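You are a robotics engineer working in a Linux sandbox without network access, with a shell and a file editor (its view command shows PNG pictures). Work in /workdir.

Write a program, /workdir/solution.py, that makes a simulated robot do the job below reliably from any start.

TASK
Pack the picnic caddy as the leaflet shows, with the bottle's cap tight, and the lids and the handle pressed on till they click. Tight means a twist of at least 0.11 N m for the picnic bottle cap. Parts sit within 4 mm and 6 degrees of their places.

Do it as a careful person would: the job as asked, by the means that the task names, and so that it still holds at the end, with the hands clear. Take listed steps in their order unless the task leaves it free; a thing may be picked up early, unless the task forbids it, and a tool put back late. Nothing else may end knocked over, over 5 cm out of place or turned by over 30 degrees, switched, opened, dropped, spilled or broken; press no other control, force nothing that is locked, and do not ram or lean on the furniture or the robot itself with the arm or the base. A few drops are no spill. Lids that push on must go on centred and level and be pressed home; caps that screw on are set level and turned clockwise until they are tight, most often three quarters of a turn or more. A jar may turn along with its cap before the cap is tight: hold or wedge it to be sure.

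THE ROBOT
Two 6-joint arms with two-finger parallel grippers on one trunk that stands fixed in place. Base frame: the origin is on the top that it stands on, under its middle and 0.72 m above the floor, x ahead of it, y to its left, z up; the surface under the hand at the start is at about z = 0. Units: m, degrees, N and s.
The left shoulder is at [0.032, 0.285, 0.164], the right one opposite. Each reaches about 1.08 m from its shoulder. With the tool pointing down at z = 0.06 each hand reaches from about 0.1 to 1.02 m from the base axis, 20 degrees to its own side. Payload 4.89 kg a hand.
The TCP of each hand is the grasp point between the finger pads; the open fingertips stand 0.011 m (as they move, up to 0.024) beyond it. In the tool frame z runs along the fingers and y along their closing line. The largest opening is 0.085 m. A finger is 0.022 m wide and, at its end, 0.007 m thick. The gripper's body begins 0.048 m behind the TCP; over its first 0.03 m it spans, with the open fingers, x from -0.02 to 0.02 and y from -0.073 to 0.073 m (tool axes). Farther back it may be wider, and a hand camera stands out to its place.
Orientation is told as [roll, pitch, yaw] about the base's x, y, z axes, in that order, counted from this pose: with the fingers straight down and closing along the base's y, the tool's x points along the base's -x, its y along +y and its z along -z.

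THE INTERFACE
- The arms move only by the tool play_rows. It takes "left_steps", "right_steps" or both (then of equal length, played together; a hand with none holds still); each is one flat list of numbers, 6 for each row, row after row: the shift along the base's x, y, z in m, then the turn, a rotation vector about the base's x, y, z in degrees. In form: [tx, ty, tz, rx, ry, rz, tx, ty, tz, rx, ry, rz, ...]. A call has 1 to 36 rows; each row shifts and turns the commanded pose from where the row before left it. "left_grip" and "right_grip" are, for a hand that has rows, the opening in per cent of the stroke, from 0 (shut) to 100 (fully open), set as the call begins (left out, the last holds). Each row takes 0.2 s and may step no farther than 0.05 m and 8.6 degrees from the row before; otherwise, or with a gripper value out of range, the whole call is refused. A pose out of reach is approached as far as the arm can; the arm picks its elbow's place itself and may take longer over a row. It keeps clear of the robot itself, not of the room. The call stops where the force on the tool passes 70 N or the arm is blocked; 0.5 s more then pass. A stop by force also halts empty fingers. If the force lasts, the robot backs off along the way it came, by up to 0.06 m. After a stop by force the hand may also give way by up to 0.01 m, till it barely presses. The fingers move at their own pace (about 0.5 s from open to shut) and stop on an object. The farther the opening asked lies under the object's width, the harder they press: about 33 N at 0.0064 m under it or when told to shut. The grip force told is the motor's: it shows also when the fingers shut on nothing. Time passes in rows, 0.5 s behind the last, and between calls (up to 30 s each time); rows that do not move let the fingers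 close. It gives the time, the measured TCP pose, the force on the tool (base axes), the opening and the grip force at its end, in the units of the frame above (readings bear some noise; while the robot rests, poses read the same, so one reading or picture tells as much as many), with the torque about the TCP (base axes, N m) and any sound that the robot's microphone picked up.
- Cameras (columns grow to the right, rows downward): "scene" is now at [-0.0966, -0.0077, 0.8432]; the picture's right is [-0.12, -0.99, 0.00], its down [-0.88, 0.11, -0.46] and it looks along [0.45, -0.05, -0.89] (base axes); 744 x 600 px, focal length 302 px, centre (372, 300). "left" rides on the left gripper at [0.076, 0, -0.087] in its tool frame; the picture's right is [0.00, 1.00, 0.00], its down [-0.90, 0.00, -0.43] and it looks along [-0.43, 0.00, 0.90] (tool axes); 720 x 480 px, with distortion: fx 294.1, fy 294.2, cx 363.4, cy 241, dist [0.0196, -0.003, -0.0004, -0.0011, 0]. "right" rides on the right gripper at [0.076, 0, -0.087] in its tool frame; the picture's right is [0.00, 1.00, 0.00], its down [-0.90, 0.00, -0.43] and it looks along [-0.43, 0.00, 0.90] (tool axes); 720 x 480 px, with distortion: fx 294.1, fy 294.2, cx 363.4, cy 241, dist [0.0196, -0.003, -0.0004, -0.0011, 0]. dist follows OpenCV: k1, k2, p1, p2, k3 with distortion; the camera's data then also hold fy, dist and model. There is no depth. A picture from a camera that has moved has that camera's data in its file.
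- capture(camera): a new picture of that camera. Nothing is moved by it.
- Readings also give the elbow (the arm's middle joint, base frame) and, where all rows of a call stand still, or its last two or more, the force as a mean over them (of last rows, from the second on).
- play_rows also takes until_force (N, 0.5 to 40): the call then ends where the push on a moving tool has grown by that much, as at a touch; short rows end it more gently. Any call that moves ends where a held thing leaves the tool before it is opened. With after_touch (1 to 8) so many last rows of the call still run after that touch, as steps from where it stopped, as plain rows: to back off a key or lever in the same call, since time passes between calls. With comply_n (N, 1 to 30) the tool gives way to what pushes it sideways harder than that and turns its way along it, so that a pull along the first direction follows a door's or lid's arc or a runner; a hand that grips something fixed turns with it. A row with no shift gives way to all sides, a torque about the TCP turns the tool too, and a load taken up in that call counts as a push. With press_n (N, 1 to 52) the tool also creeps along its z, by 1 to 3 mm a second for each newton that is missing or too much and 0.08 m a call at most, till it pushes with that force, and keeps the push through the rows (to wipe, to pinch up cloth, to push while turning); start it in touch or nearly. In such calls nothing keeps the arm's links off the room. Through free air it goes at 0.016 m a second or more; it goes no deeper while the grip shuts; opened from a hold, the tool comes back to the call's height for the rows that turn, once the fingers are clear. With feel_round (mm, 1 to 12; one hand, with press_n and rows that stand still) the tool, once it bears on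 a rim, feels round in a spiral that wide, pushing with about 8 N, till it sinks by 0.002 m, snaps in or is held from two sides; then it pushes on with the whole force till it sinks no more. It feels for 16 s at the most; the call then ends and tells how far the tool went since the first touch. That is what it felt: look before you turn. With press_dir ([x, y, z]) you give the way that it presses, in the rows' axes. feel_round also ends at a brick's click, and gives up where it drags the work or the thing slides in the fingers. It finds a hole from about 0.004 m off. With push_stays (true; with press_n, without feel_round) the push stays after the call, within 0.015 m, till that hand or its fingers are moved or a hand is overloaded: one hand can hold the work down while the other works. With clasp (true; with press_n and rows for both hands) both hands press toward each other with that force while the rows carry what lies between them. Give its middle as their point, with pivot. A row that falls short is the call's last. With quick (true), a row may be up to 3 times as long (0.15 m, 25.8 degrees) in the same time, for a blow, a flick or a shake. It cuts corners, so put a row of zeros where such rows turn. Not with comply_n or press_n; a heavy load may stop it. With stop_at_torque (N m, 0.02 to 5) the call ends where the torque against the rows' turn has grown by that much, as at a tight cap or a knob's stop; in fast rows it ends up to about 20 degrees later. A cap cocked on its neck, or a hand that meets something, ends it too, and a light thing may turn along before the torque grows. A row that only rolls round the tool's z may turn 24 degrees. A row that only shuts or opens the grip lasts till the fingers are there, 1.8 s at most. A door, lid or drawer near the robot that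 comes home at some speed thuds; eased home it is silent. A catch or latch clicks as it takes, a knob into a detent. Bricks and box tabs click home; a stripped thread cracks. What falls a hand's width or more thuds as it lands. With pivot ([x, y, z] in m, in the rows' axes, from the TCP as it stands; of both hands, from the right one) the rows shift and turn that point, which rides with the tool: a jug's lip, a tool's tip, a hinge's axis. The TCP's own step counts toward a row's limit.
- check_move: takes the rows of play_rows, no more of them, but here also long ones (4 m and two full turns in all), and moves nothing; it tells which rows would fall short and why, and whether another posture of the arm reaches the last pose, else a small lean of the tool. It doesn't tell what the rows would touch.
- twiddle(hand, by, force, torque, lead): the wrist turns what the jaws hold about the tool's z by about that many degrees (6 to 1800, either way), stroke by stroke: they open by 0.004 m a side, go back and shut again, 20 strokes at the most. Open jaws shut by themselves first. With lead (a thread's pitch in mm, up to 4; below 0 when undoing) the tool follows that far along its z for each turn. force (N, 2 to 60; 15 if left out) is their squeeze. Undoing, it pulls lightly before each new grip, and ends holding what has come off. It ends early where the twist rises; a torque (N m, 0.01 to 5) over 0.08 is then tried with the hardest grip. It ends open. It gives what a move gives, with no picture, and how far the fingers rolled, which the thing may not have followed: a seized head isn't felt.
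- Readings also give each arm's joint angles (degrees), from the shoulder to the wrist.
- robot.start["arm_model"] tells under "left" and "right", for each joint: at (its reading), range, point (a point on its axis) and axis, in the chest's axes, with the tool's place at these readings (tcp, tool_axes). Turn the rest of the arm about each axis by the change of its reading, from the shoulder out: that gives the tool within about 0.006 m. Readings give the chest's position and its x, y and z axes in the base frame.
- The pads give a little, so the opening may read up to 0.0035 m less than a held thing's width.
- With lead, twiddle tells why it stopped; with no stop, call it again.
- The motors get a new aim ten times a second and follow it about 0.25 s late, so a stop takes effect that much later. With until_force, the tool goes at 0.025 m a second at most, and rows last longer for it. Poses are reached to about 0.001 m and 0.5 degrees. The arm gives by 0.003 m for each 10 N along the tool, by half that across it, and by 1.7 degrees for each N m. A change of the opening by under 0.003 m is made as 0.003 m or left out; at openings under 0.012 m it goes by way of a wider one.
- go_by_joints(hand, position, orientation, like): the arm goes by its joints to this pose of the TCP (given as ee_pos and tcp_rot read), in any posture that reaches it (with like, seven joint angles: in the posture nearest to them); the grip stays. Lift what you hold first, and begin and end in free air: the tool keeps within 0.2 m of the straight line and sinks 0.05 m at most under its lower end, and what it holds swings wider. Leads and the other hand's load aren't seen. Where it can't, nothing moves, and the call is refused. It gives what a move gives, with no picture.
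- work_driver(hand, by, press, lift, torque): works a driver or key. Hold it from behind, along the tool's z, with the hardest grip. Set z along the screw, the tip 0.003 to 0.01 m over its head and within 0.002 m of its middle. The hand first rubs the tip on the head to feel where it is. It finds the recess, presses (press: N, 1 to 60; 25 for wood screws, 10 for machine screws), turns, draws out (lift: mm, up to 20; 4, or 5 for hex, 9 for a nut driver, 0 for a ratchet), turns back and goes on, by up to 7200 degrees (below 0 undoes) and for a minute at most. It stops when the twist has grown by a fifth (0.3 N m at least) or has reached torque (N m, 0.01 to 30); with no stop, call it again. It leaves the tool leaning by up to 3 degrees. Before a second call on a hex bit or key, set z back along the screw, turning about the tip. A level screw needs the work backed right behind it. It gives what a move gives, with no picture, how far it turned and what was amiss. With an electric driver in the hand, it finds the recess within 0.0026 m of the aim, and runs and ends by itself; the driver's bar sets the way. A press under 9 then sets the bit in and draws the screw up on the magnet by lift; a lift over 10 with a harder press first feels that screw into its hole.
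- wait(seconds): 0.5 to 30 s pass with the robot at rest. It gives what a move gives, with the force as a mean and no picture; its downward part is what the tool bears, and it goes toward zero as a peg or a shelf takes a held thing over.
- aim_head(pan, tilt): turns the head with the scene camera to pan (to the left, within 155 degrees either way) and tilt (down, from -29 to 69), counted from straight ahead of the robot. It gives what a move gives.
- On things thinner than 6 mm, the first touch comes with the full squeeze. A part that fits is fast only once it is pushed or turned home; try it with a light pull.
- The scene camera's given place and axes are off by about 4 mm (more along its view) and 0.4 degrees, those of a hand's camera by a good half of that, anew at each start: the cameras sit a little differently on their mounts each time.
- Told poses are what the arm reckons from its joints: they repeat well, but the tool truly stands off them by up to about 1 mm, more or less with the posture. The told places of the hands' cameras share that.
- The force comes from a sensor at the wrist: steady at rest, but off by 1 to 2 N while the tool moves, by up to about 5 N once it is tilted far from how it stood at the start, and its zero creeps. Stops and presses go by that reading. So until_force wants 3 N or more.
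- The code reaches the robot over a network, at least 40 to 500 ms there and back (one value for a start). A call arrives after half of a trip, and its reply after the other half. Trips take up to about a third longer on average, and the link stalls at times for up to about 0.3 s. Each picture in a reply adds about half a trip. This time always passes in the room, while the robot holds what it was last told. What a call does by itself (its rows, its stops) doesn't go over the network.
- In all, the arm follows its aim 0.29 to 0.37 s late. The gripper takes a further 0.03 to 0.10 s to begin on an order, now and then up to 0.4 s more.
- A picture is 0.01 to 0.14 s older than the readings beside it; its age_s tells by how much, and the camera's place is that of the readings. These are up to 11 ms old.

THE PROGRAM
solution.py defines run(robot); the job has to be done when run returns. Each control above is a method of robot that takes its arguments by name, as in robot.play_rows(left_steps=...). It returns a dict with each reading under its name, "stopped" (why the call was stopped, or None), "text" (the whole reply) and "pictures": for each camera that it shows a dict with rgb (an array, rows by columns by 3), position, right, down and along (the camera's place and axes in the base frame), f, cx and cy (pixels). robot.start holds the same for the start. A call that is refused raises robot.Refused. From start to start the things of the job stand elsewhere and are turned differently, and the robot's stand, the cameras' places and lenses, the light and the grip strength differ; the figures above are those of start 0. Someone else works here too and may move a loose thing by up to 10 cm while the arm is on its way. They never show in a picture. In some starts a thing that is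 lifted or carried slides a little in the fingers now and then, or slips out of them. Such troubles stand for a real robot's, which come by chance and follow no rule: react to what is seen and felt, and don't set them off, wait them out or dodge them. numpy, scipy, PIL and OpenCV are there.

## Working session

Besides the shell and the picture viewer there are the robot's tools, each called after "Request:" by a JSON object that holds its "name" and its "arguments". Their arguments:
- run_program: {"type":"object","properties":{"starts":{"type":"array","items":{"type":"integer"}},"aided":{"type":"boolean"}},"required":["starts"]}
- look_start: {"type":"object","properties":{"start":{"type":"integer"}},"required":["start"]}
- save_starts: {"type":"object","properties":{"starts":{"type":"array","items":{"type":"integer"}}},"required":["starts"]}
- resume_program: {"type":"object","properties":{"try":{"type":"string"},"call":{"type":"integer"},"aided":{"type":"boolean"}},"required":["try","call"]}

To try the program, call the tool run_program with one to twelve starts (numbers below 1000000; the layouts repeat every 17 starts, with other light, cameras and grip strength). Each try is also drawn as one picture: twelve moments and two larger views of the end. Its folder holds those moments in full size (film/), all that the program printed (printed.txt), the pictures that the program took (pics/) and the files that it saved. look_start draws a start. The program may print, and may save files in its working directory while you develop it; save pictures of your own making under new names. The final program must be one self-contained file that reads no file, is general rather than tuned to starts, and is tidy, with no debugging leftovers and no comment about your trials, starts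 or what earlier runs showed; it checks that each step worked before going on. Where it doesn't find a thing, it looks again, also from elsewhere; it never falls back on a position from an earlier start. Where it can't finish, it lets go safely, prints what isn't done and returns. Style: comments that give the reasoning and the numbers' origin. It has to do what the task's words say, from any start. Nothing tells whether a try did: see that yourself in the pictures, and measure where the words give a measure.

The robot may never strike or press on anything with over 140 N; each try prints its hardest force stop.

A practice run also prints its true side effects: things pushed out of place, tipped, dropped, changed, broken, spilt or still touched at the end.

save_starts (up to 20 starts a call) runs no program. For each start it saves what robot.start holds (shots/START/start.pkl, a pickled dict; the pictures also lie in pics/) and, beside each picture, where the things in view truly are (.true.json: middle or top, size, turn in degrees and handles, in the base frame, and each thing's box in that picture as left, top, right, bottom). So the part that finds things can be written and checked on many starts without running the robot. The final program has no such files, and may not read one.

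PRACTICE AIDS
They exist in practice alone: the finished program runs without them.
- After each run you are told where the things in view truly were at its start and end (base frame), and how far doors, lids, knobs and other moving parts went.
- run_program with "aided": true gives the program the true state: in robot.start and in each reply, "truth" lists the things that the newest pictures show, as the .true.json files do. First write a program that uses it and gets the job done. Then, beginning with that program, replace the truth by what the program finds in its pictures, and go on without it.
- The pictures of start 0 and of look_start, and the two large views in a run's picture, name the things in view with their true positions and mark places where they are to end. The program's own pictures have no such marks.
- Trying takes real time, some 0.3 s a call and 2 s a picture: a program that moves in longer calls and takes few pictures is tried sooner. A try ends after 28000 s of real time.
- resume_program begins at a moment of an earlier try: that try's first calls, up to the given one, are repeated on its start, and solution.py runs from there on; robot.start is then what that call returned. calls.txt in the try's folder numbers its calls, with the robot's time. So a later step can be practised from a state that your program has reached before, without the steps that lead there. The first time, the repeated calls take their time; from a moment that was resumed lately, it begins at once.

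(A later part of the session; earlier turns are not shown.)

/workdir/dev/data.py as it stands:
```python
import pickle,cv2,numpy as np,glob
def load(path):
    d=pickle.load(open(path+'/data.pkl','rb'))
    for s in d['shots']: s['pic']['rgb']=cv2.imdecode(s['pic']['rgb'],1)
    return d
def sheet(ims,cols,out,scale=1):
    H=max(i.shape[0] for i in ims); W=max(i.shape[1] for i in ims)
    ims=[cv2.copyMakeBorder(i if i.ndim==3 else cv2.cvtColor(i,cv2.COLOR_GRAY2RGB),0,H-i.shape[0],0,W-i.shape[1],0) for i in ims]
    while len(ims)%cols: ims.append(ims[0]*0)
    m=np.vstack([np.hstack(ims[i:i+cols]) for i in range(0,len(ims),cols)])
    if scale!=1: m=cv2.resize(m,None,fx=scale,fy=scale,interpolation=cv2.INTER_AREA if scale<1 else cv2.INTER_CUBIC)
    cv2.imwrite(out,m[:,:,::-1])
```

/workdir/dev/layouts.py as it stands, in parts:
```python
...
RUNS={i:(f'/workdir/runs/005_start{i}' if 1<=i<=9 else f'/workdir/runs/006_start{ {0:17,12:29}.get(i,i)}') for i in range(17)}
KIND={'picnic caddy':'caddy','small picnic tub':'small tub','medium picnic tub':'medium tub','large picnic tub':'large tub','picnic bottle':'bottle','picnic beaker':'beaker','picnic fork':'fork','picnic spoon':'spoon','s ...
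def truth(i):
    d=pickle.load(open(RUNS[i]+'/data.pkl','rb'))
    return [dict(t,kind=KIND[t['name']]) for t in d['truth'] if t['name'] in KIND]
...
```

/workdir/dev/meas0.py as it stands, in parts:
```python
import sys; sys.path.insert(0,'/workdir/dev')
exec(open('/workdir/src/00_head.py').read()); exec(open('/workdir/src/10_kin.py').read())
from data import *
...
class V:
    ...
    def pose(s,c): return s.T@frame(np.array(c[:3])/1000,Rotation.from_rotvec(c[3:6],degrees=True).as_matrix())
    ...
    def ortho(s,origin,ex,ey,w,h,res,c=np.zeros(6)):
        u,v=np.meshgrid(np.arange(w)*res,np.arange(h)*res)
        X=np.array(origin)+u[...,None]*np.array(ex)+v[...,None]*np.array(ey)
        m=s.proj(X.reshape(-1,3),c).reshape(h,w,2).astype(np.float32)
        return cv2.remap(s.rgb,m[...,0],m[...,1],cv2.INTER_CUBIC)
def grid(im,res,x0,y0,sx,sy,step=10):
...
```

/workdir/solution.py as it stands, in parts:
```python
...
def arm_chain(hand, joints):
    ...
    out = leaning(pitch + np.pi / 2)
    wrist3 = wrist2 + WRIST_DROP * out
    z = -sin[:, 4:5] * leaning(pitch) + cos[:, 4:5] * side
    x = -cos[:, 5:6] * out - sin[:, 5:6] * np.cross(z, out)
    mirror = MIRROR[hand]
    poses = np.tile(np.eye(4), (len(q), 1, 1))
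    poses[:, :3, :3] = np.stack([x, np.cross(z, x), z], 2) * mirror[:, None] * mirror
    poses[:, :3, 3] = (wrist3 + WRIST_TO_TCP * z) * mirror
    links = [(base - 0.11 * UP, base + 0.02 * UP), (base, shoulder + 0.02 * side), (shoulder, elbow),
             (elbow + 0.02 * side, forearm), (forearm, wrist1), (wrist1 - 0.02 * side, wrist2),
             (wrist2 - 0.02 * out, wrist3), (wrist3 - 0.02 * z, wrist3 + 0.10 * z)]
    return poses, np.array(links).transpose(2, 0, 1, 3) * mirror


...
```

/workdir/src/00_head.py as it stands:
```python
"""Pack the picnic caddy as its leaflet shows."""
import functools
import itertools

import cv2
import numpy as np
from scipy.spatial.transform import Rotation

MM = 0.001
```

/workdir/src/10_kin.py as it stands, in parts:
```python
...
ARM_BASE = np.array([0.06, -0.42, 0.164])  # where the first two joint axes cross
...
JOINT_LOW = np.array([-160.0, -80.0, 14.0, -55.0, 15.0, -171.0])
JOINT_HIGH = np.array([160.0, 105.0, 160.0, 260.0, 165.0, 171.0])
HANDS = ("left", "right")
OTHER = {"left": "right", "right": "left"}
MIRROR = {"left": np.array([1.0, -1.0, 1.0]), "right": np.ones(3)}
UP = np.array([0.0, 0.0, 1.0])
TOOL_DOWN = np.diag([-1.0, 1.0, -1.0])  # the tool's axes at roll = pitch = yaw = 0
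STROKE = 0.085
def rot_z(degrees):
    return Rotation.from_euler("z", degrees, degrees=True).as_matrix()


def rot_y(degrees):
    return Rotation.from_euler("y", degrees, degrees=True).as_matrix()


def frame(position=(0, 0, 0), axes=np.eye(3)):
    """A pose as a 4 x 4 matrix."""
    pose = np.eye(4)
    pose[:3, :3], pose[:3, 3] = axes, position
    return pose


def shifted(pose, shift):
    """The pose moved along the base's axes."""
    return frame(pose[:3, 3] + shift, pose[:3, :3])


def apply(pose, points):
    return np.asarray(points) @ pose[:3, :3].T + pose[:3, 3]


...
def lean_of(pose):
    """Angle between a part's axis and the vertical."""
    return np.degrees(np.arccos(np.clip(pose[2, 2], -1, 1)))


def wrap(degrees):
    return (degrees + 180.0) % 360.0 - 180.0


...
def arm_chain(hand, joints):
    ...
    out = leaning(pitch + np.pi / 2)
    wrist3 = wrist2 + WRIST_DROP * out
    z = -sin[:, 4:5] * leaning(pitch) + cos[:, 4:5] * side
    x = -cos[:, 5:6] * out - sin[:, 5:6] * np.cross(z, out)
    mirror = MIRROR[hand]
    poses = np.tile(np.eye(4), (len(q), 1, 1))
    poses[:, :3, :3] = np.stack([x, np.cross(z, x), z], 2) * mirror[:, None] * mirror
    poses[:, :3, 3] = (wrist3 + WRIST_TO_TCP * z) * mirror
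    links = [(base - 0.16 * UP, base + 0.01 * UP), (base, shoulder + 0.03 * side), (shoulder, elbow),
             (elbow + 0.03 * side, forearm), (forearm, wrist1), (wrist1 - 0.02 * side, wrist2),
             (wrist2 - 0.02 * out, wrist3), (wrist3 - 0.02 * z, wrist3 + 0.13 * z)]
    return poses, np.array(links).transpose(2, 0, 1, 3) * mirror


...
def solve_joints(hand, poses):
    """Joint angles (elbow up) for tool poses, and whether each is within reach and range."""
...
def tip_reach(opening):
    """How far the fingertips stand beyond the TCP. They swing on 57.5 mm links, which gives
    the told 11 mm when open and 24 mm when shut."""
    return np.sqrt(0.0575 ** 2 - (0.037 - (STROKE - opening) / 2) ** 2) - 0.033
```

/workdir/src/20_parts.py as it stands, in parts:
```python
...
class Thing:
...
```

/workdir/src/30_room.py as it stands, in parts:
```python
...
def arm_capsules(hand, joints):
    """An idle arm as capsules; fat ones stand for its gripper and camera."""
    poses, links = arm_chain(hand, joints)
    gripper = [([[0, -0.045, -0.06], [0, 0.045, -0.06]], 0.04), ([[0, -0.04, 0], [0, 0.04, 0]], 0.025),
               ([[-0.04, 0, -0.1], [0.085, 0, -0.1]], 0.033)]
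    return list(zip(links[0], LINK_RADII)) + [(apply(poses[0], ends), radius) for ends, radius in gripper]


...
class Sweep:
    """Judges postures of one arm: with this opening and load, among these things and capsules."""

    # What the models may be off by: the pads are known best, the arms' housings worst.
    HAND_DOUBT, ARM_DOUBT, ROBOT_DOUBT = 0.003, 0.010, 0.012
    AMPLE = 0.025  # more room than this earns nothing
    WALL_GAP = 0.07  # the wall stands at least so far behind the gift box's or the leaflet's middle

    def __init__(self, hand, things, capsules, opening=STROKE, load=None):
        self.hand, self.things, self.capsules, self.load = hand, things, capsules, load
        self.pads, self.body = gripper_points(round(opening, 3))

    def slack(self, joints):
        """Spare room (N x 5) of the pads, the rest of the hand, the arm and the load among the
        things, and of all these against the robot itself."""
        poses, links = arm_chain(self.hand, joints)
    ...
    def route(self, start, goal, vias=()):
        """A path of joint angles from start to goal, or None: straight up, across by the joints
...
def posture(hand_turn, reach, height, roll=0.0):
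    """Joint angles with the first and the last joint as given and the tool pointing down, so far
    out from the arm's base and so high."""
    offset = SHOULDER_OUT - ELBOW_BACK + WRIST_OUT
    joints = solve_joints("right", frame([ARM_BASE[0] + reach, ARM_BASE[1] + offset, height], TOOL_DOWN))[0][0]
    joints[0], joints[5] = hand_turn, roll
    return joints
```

```bash
cd /workdir && cat > src/40_plan.py <<'E'


# ======================================================================================
# Choosing a hand and a grip
# ======================================================================================
class Grip:
    """A way to hold a part: where it is so wide (mm), with the pads' lowest corner so high on it
    (mm), the tool leaning about the closing line (above 0: the camera's side sinks)."""

    def __init__(self, width, low, lean, spins, cost):
        self.width, self.low, self.lean, self.spins = width * MM, low * MM, lean, spins
        self.cost = cost + abs(lean) / (25 if lean > 0 else 18)  # plumb is best, and sees best
        self.approach = min(self.width + 0.022, STROKE)
        self.release = min(self.width + 0.012, STROKE)

    def tool(self, spin):
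        """The tool's pose in the part's frame: the part's axis passes 8 mm behind the fingertips."""
        axes = rot_z(spin) @ rot_y(-self.lean) @ TOOL_DOWN
        lean = np.radians(self.lean)
        touch = (self.low + 0.008 * np.cos(lean) + 0.011 * abs(np.sin(lean))) * UP
        return frame(touch - (tip_reach(self.width - 0.002) - 0.008) * axes[:, 2], axes)


def grips(width, low, leans, spins=np.arange(0, 360, 10), cost=0.0):
    return [Grip(width, low, lean, spins, cost) for lean in sorted({*leans, *(-lean for lean in leans)})]


# Parts are taken near their top, so that the pads stay over the caddy when they are home. The
# grips at 45 degrees also serve to stand a part up that lies on its side.
GRIPS = {
    "bottle": grips(32, 147, (0, 20, 40)) + grips(56, 88, (45, 60), cost=0.5),
    "cap": grips(41, 5, (0, 15, 30, 45)),
    "beaker": grips(54, 46, (0, 20, 45)),
    "small tub": grips(42, 36, (0, 20, 45)),
    "medium tub": grips(48, 42, (0, 20, 45)),
    "large tub": grips(54, 50, (0, 20, 45)),
    "small lid": grips(49, 3, (0, 15, 30)),
    "medium lid": grips(55, 3, (0, 15, 30)),
    "large lid": grips(61, 3, (0, 15, 30)),
    "fork": grips(5, 108, (0, 20, 40), (0, 180)),
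    "spoon": grips(6, 106, (0, 20, 40), (0, 180)),
    "handle": grips(12.5, 184, (0, 20, 40), (0, 180)),
}
HOVER = 0.055  # over a grip: the fingertips clear the part by 30 mm and the camera sees all of it


class Plan:
    """One hand's tool poses at the part and at its goal, and the paths that lead there."""

    def __init__(self, hand, grip, pick, place, cost):
        self.hand, self.grip, self.pick, self.place, self.cost = hand, grip, pick, place, cost
        self.park = self.approach = None


def fixed_capsules(hand):
    """What is in a hand's way wherever the other arm turns: the post and that arm's column."""
    return POST + arm_capsules(OTHER[hand], np.zeros(6))[:1]


def pose_strain(hand, things, poses, stages):
    """The worst strain of each tool pose over stages of (height above it, opening, load)."""
    total = np.zeros(len(poses))
    for rise, opening, load in stages:
        live = np.flatnonzero(np.isfinite(total))
        joints, reachable = solve_joints(hand, [shifted(pose, rise * UP) for pose in poses[live]])
        total[live[~reachable]] = np.inf
        if reachable.any():
            strain = Sweep(hand, things, fixed_capsules(hand), opening, load).strain(joints[reachable])
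            # Spare range on every joint leaves room for the corrections that a close look asks for.
            spare = np.minimum(joints - JOINT_LOW, JOINT_HIGH - joints)[reachable].min(1)
            strain += np.maximum(1 - spare / 12, 0)
            total[live[reachable]] = np.maximum(total[live[reachable]], strain)
    return total


def transfer_plans(things, part, goal, rise):
    """The ways to take the part to the goal pose, which it enters from so high above; best first."""
    others = [thing for thing in things if thing is not part]
    plans = []
    for hand, grip in itertools.product(HANDS, GRIPS[part.kind]):
        tools = np.array([grip.tool(spin) for spin in grip.spins])
        picks, places = part.pose @ tools, goal @ tools
        pick_strain = pose_strain(hand, others, picks, [(0, grip.approach, None), (0, grip.width, None),
                                                        (HOVER, STROKE, None)])
        if np.isinf(pick_strain).all():
            continue
        place_strain = pose_strain(hand, others, places, [(0, grip.release, None), (rise, grip.width, None)])
        if part.is_round:  # its turn about its own axis is free, so each end takes its best
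            pairs = itertools.product(spread_best(pick_strain), spread_best(place_strain))
        else:
            pairs = zip(range(len(tools)), range(len(tools)))
        for i, j in pairs:
            # A short reach makes for a stiff and true arm, and leaves the other one in peace.
            reach = sum(np.linalg.norm(pose[:2, 3] - (ARM_BASE * MIRROR[hand])[:2]) for pose in (picks[i], places[j]))
            plans.append(Plan(hand, grip, picks[i], places[j], pick_strain[i] + place_strain[j] + grip.cost + reach))
    return sorted((plan for plan in plans if np.isfinite(plan.cost)), key=lambda plan: plan.cost)


def spread_best(strain):
    """The best of 36 spins and the best that is at least 60 degrees from it. Neighbouring spins
    count a little, which picks the middle of a free range."""
    bounded = np.minimum(strain, 4)
    score = strain + 0.1 * sum(np.roll(bounded, step) for step in (-2, -1, 1, 2))
    first = score.argmin()
    far = abs(wrap(10.0 * (np.arange(len(score)) - first))) >= 60
    return first, np.where(far, score, np.inf).argmin()


PARK_REACH, PARK_HEIGHT = 0.2, 0.7  # an idle hand waits folded up, above the other arm's wrist
DETOURS = [posture(turn, reach, height) for reach, height in ((0.4, 0.45), (0.25, 0.6)) for turn in (0, 40, -40)]


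def find_paths(plan, things, part, joints, rise):
    """Fills in the path that takes the other arm out of the way and the one to the hover over
    the part. Tells whether there are such paths, and one from there on to the goal."""
    hand, idle, grip = plan.hand, OTHER[plan.hand], plan.grip
    others = [thing for thing in things if thing is not part]
    stops = [shifted(plan.pick, HOVER * UP), plan.pick, shifted(plan.place, rise * UP), plan.place]
    stops = solve_joints(hand, stops)[0]
    load = None if part is None else apply(np.linalg.inv(plan.pick) @ part.pose, part.skin)
    turn, roll = joints[idle][[0, 5]]
    parks = [posture(to, PARK_REACH, PARK_HEIGHT, roll) for to in np.r_[turn, np.arange(-110, 50, 15)]]
    costs = [Sweep(hand, [], arm_capsules(idle, park), grip.approach).strain(stops).max()
             + Sweep(idle, things, POST).strain([park])[0] + abs(park[0] - turn) / 400
             + max(park[0] + 20, 0) / 100 for park in parks]  # turned outward it is least in the way
    for index in np.argsort(costs)[:4]:
        if np.isinf(costs[index]):
            break
        capsules = POST + arm_capsules(idle, parks[index])
        plan.park = Sweep(idle, things, POST + arm_capsules(hand, joints[hand])).route(joints[idle], parks[index])
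        if plan.park is None:
            continue
        plan.approach = Sweep(hand, things, capsules).route(joints[hand], stops[0], DETOURS)
        if plan.approach is not None and Sweep(hand, others, capsules, grip.width, load).route(
                stops[0], stops[2], DETOURS) is not None:
            return True
    return False
E
cat > dev/lib.py <<'E'
import sys,glob,time; sys.path.insert(0,'/workdir/dev')
for _f in sorted(glob.glob('/workdir/src/*.py')): exec(compile(open(_f).read(),_f,'exec'))
from data import *
from layouts import RUNS,KIND,truth
import pickle
np.set_printoptions(precision=3,suppress=True,linewidth=170)
def true_things(T):
    out=[]
    for t in T:
        k={'box':'gift box'}.get(t['kind'],t['kind']); c=np.array(t['centre'])
        R=rot_z(t['yaw'])
        if t['tilt']>45: R=rot_y(90)
        th=Thing(k,frame(c,R)); th.pose=frame(c-R[:,2]*th.height/2,R); out.append(th)
        if k in FLAT: out.append(Thing('rack',frame(c*[1,1,0],R)))
    return out
E
cat > dev/t_plan.py <<'E'
from lib import *
def seat(kind,C,n=0):
    base={'cap':'bottle'}.get(kind,kind.replace('lid','tub')); x,y=(WELLS.get(base) or SLOTS[base])[:2]
    z=0.006; rise=0.045
    if kind=='cap': z=0.156; rise=0.03
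    if 'lid' in kind: z=0.006+SHAPES[base][0].z[-1]-0.010; rise=0.025
    if n: z+=0.038
    return C.pose@frame([x*MM,y*MM,z]),rise
for i in map(int,sys.argv[1:]):
    things=true_things(truth(i)); C=[t for t in things if t.kind=='caddy'][0]
    J={h:posture(2,0.36,0.37,90) for h in HANDS}; done=[]; line=[]; t0=time.time()
    for k in ('bottle','cap','beaker','beaker','spoon','fork')+TUBS+LIDS+('handle',):
        part=[t for t in things if t.kind==k and t not in done][0]
        goal,rise=seat(k,C,sum(d.kind==k for d in done))
        P=transfer_plans(things,part,goal,rise)
        for n,p in enumerate(P[:12]):
            if find_paths(p,things,part,J,rise): break
        else: line.append(f'{k}:FAIL({len(P)})'); p=None
        if p:
            line.append(f'{k[0]+k.split()[-1][:3]}:{p.hand[0]}{p.grip.lean}/{p.cost:.1f}'+(f'#{n}' if n else ''))
            J[OTHER[p.hand]]=p.park[-1]; J[p.hand]=solve_joints(p.hand,shifted(p.place,HOVER*UP))[0][0]
        part.pose=goal; done.append(part)
    print(i,f'{time.time()-t0:.0f}s',' '.join(line),flush=True)
E
cd dev; export OMP_NUM_THREADS=1 OPENBLAS_NUM_THREADS=1; (python t_plan.py 0 1 2 3 4 5 6 7 8 > /tmp/p1 2>&1 &  python t_plan.py 9 10 11 12 13 14 15 16 > /tmp/p2 2>&1; wait); cat /tmp/p1 /tmp/p2
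```

```text
0 8s bbot:l0/1.3 ccap:l0/2.0 bbea:r0/1.2 bbea:r0/1.0 sspo:r0/0.8 ffor:r0/1.3 stub:l0/2.4 mtub:r0/1.6 ltub:r0/1.4 slid:l15/2.1 mlid:l0/1.9 llid:r15/2.4 hhan:r0/0.8
1 8s bbot:r0/1.0 ccap:l0/2.3 bbea:r20/2.2 bbea:r0/1.0 sspo:r0/0.8 ffor:r0/1.0 stub:r0/2.2 mtub:r0/1.4 ltub:l0/1.5 slid:r0/2.4 mlid:r0/1.8 llid:r0/1.7 hhan:r0/0.8
2 8s bbot:r20/1.6 ccap:l0/2.5 bbea:r0/1.1 bbea:l0/1.0 sspo:r0/0.9 ffor:r0/1.4 stub:r0/2.3 mtub:l0/1.2 ltub:l0/1.2 slid:l0/2.2 mlid:r0/2.3 llid:r0/2.0 hhan:r0/0.9
3 8s bbot:r0/0.9 ccap:l0/1.9 bbea:l0/1.2 bbea:r20/1.7 sspo:r0/1.2 ffor:r20/2.6 stub:l0/2.4 mtub:l0/1.3 ltub:l0/1.4 slid:l0/2.3 mlid:r0/1.9 llid:r0/2.0 hhan:r0/0.8
4 7s bbot:l0/0.9 ccap:l0/1.5 bbea:l0/0.9 bbea:l0/1.0 sspo:l0/1.1 ffor:l0/1.3 stub:l20/2.3 mtub:l0/1.1 ltub:l0/1.2 slid:l15/2.5 mlid:r15/3.0 llid:l30/3.1 hhan:l0/1.0
5 8s bbot:r0/1.0 ccap:l0/2.0 bbea:r0/1.3 bbea:r0/1.1 sspo:r0/0.8 ffor:r0/1.1 stub:r0/2.3 mtub:r0/1.4 ltub:r0/1.5 slid:r15/2.4 mlid:r0/1.5 llid:r0/1.6 hhan:r0/0.7
6 9s bbot:r0/0.9 ccap:r0/1.7 bbea:r0/1.0 bbea:l0/1.1 sspo:r0/0.9 ffor:r0/1.1 stub:r0/2.6 mtub:r0/1.8 ltub:l0/1.4 slid:l0/2.4 mlid:l0/1.9 llid:l0/2.0 hhan:r0/0.9
7 8s bbot:r0/1.0 ccap:r0/2.2 bbea:l0/1.0 bbea:r0/1.4 sspo:r0/0.8 ffor:r0/1.0 stub:l0/2.4 mtub:l0/1.3 ltub:r0/1.5 slid:l0/2.1 mlid:r0/2.2 llid:r0/1.8 hhan:r0/0.8
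8 8s bbot:r0/0.9 ccap:r0/2.2 bbea:l0/1.1 bbea:r45/3.1 sspo:r0/0.7 ffor:r0/1.2 stub:r0/2.4 mtub:r0/1.5 ltub:r0/1.4 slid:l0/2.2 mlid:l0/1.9 llid:l0/1.6 hhan:r0/0.7
9 9s bbot:r0/1.1 ccap:l0/1.7 bbea:r0/1.0 bbea:l0/1.1 sspo:r0/1.0 ffor:r0/1.1 stub:l20/2.5 mtub:l0/1.4 ltub:r0/1.5 slid:l0/2.1 mlid:r0/2.4 llid:l0/1.7 hhan:r0/0.9
10 9s bbot:r0/1.1 ccap:r0/1.8 bbea:r0/1.0 bbea:l0/1.1 sspo:r0/1.1 ffor:r20/2.7 stub:l0/2.2 mtub:l0/1.4 ltub:r0/1.4 slid:l0/2.1 mlid:r0/1.9 llid:r0/1.9 hhan:r0/0.8
11 9s bbot:l0/0.9 ccap:r0/1.6 bbea:r0/1.2 bbea:l0/1.1 sspo:l0/1.5 ffor:l0/1.9 stub:l0/2.4 mtub:l0/1.3 ltub:r0/1.6 slid:l0/2.3 mlid:r0/1.8 llid:r0/1.9 hhan:r0/0.8
12 8s bbot:r40/2.2 ccap:r0/1.6 bbea:r0/1.5 bbea:r0/0.8 sspo:r0/0.8 ffor:r0/1.0 stub:r20/2.5 mtub:l0/1.6 ltub:r0/1.5 slid:r0/2.4 mlid:r0/2.2 llid:r0/1.9 hhan:r0/0.8
13 8s bbot:r40/2.7 ccap:r0/2.1 bbea:r0/1.1 bbea:l0/0.9 sspo:l0/1.5 ffor:l0/1.9 stub:r0/2.4 mtub:l0/1.1 ltub:l20/1.5 slid:l15/2.2 mlid:l0/2.0 llid:r0/2.4 hhan:r0/0.9
14 106s bbot:r0/0.9 ccap:r15/2.1 bbea:r0/1.4 bbea:l0/1.1 sspo:l-20/3.0#4 fork:FAIL(4) stub:r0/2.4 mtub:r0/1.2 ltub:r0/1.5 slid:r0/2.1 mlid:r0/2.0 llid:r0/2.3 hhan:r20/1.6
15 8s bbot:r0/0.9 ccap:r0/1.6 bbea:r0/1.0 bbea:r0/1.0 sspo:r0/0.7 ffor:r0/1.2 stub:l0/2.5 mtub:l0/1.3 ltub:l0/1.3 slid:r0/2.3 mlid:l0/1.8 llid:r15/2.7 hhan:r0/0.7
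16 8s bbot:r0/0.8 ccap:r15/2.0 bbea:l0/1.3 bbea:r0/1.2 sspo:l0/1.9 fork:FAIL(0) stub:r0/2.4 mtub:r0/1.5 ltub:r0/1.3 slid:r0/2.3 mlid:r0/1.9 llid:r0/1.6 hhan:r20/1.6
```

```bash
cd /workdir/dev && cat > t_dbg.py <<'E'
import sys; A=sys.argv[1:]; sys.argv=sys.argv[:1]
exec(open('t_plan.py').read())
i=int(A[0]); K=A[1]
things=true_things(truth(i)); C=[t for t in things if t.kind=='caddy'][0]; done=[]
for k in ('bottle','cap','beaker','beaker','spoon','fork')+TUBS+LIDS+('handle',):
    part=[t for t in things if t.kind==k and t not in done][0]
    goal,rise=seat(k,C,sum(d.kind==k for d in done))
    if k==K: break
    part.pose=goal; done.append(part)
others=[t for t in things if t is not part]
for h in HANDS:
  for g in GRIPS[K]:
    for sp in g.spins:
        o=''
        for nm,P,op in (('pick',part.pose@g.tool(sp),g.approach),('hov',shifted(part.pose@g.tool(sp),HOVER*UP),STROKE),('place',goal@g.tool(sp),g.release)):
            q,ok=solve_joints(h,P)
            o+=f' {nm} '+(str((Sweep(h,others,fixed_capsules(h),op).slack(q)[0]*1000).astype(int))+f'q6={q[0,5]:.0f}' if ok[0] else 'X'+str(q[0].astype(int)))
        print(h[0],g.lean,sp,o)
E
python t_dbg.py 14 fork; python t_dbg.py 16 fork
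```

```text
l -40 0  pick X[ 72  78   0  39 101 -13] hov X[ 72  75   0  36 101 -13] place [ 6  2 25  6 25]q6=-139
l -40 180  pick [25 25 25 25 25]q6=161 hov [25 25 25 25 25]q6=161 place X[52 74  0 39 69 26]
l -20 0  pick X[ 71  76   0  57  96 -17] hov X[ 71  73   0  54  96 -17] place [13  4 25 13 25]q6=-138
l -20 180  pick X[ 67  78   0  96  82 158] hov X[ 67  74   0  92  82 158] place [17 -2 19 17 25]q6=34
l 0 0  pick X[ 69  76   0  76  90 -20] hov X[ 69  73   0  73  90 -20] place [19 12 25 19 25]q6=-141
l 0 180  pick X[ 69  76   0  76  90 159] hov X[ 69  73   0  73  90 159] place [19 12 25 19 25]q6=39
l 20 0  pick X[ 67  78   0  96  82 -21] hov X[ 67  74   0  92  82 -21] place [17 -2 19 17 25]q6=-146
l 20 180  pick X[ 71  76   0  57  96 162] hov X[ 71  73   0  54  96 162] place [13  4 25 13 25]q6=42
l 40 0  pick [25 25 25 25 25]q6=-19 hov [25 25 25 25 25]q6=-19 place X[  52   74    0   39   69 -153]
l 40 180  pick X[ 72  78   0  39 101 166] hov X[ 72  75   0  36 101 166] place [ 6  2 25  6 25]q6=41
r -40 0  pick [25 25 25 25 25]q6=12 hov [25 25 25 25 25]q6=12 place X[  19  -29  161  165  114 -147]
r -40 180  pick [25 25 14 25 11]q6=-126 hov [25 25 14 25 25]q6=-126 place [ 10 -12   0  10  25]q6=8
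r -20 0  pick [25 25 25 25 25]q6=19 hov [25 25 25 25 25]q6=19 place [13  4 25 13 25]q6=-155
r -20 180  pick [25 25  0 25 25]q6=-140 hov [25 25  0 25 20]q6=-140 place [17 -2 19 17 25]q6=13
r 0 0  pick [25 25 13 25 25]q6=28 hov [25 25 13 25 25]q6=28 place [19 12 25 19 25]q6=-162
r 0 180  pick [25 25 13 25 25]q6=-152 hov [25 25 13 25 25]q6=-152 place [19 12 25 19 25]q6=18
r 20 0  pick [25 25  0 25 25]q6=40 hov [25 25  0 25 20]q6=40 place [17 -2 19 17 25]q6=-167
r 20 180  pick [25 25 25 25 25]q6=-161 hov [25 25 25 25 25]q6=-161 place [13  4 25 13 25]q6=25
r 40 0  pick [25 25 14 25 11]q6=54 hov [25 25 14 25 25]q6=54 place X[  -9    0  121   81   83 -171]
r 40 180  pick [25 25 25 25 25]q6=-168 hov [25 25 25 25 25]q6=-168 place X[ 19 -29 161 165 114  32]
l -40 0  pick X[ 73  77   0  38 100 -12] hov X[ 73  73   0  35 100 -12] place [ 6  2 25  6 25]q6=-150
l -40 180  pick [25 25 25 25 23]q6=161 hov [25 25 25 25 18]q6=161 place X[57 74  0 36 74 18]
l -20 0  pick X[ 72  74   0  55  96 -16] hov X[ 72  71   0  52  96 -16] place [13  4 25 13 25]q6=-149
l -20 180  pick [25 25 25 25 23]q6=159 hov [25 25 25 25 22]q6=159 place [17 -2 19 17 25]q6=25
l 0 0  pick X[ 70  68  12  81  90 -19] hov X[ 70  70   0  70  90 -19] place [19 12 25 19 25]q6=-151
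l 0 180  pick X[ 70  68  12  81  90 160] hov X[ 70  70   0  70  90 160] place [19 12 25 19 25]q6=29
l 20 0  pick [25 25 25 25 23]q6=-21 hov [25 25 25 25 25]q6=-21 place [17 -2 19 17 25]q6=-155
l 20 180  pick X[ 72  74   0  55  96 163] hov X[ 72  71   0  52  96 163] place [13  4 25 13 25]q6=31
l 40 0  pick [25 17 25 25 23]q6=-19 hov [25 25 25 25 21]q6=-19 place X[  57   74    0   36   74 -161]
l 40 180  pick X[ 73  77   0  38 100 167] hov X[ 73  73   0  35 100 167] place [ 6  2 25  6 25]q6=30
r -40 0  pick [25 25 25 25 -9]q6=8 hov [25 25 25 25 -9]q6=8 place [ 6  2 25  6 20]q6=-116
r -40 180  pick [25 25 25 25 23]q6=-92 hov [25 25 25 25 18]q6=-92 place [ 10 -12   0  10  25]q6=13
r -20 0  pick [ 25  25  25  25 -10]q6=14 hov [25 25 25 25 -2]q6=14 place [13  4 25 13 25]q6=-133
r -20 180  pick [25 25 -7 25 15]q6=-123 hov [25 25 -7 25 22]q6=-123 place [17 -2 18 17 25]q6=21
r 0 0  pick [ 25  25   1  25 -43]q6=28 hov [ 25  25   1  25 -37]q6=28 place [19 12 25 19 25]q6=-148
r 0 180  pick [ 25  25   1  25 -43]q6=-152 hov [ 25  25   1  25 -37]q6=-152 place [19 12 25 19 25]q6=32
r 20 0  pick [25 25 -7 25  7]q6=57 hov [25 25 -7 25 25]q6=57 place [17 -2 18 17 25]q6=-159
r 20 180  pick [ 25  25  25  25 -14]q6=-166 hov [25 25 25 25 -8]q6=-166 place [13  4 25 13 25]q6=47
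r 40 0  pick [25 17 25 25 23]q6=88 hov [25 25 25 25 21]q6=88 place [ 10 -12   0  10  25]q6=-167
r 40 180  pick X[ -79  -30  141   71   83 -172] hov X[ -79  -33  134   61   83 -172] place [ 6  2 25  6 20]q6=64
```

```bash
cd /workdir && python - <<'E'
p='src/10_kin.py'; s=open(p).read()
s=s.replace("shoulder + 0.03 * side","shoulder + 0.02 * side").replace("elbow + 0.03 * side","elbow + 0.02 * side")
open(p,'w').write(s)
p='src/30_room.py'; s=open(p).read()
s=s.replace("0.003, 0.010, 0.012","0.003, 0.008, 0.012").replace("    WALL_GAP = 0.07  # the wall stands at least so far behind the gift box's or the leaflet's middle\n","")
open(p,'w').write(s)
p='src/40_plan.py'; s=open(p).read()
s=s.replace("(0, 20, 40), (0, 180)","(0, 10, 20, 30), (0, 180)")
s=s.replace('''        tools = np.array([grip.tool(spin)''','''        if lean_of(part.pose) > 45 > abs(grip.lean):
            continue
        tools = np.array([grip.tool(spin)''')
open(p,'w').write(s)
E
cd dev; export OMP_NUM_THREADS=1 OPENBLAS_NUM_THREADS=1; python t_plan.py 13 14 16; python - <<'E'
from meas0 import *
S=load('../runs/007_start1')['shots']; c=np.load('/tmp/c_right1.npy'); ims=[]
for i in (6,7,8,9): print(S[i]['cam'],np.round(S[i]['pic']['position'],3))
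res=0.0003
for i in (6,7,9):
    v=V(S[i]['pic'])
    ims.append(grid(v.ortho([0.28,-0.475,0.155],[0,-1,0],-UP,370,500,res,c),res,-475,155,-1,-1,10))
v=V(S[7]['pic']); res=0.00042
ims.append(grid(v.ortho([0.42,-0.48,0.22],[0,-1,0],-UP,340,500,res,c),res,-480,220,-1,-1,10))
sheet(ims,4,'/tmp/a.png')
E
```

```text
13 7s bbot:r45/3.5 ccap:r0/2.0 bbea:r0/1.1 bbea:l0/0.9 sspo:l0/1.5 ffor:l0/1.8 stub:r0/2.3 mtub:l0/1.1 ltub:l20/1.5 slid:l15/2.2 mlid:l0/2.0 llid:r0/2.4 hhan:r0/0.9
14 8s bbot:r0/0.9 ccap:r15/2.1 bbea:r0/1.4 bbea:l0/1.1 sspo:r0/0.9 ffor:r0/1.0 stub:r0/2.3 mtub:r0/1.2 ltub:r0/1.5 slid:r0/2.0 mlid:r0/2.0 llid:r0/2.3 hhan:r0/1.1
16 8s bbot:r0/0.8 ccap:r0/2.0 bbea:l0/1.3 bbea:r0/1.2 sspo:l0/1.7 ffor:l10/2.8 stub:r0/2.3 mtub:r0/1.5 ltub:r0/1.3 slid:r0/2.2 mlid:r0/1.9 llid:r0/1.6 hhan:r20/1.4
right [ 0.419 -0.35   0.17 ]
right [ 0.279 -0.55   0.326]
right [ 0.386 -0.523  0.337]
right [ 0.344 -0.523  0.337]
```

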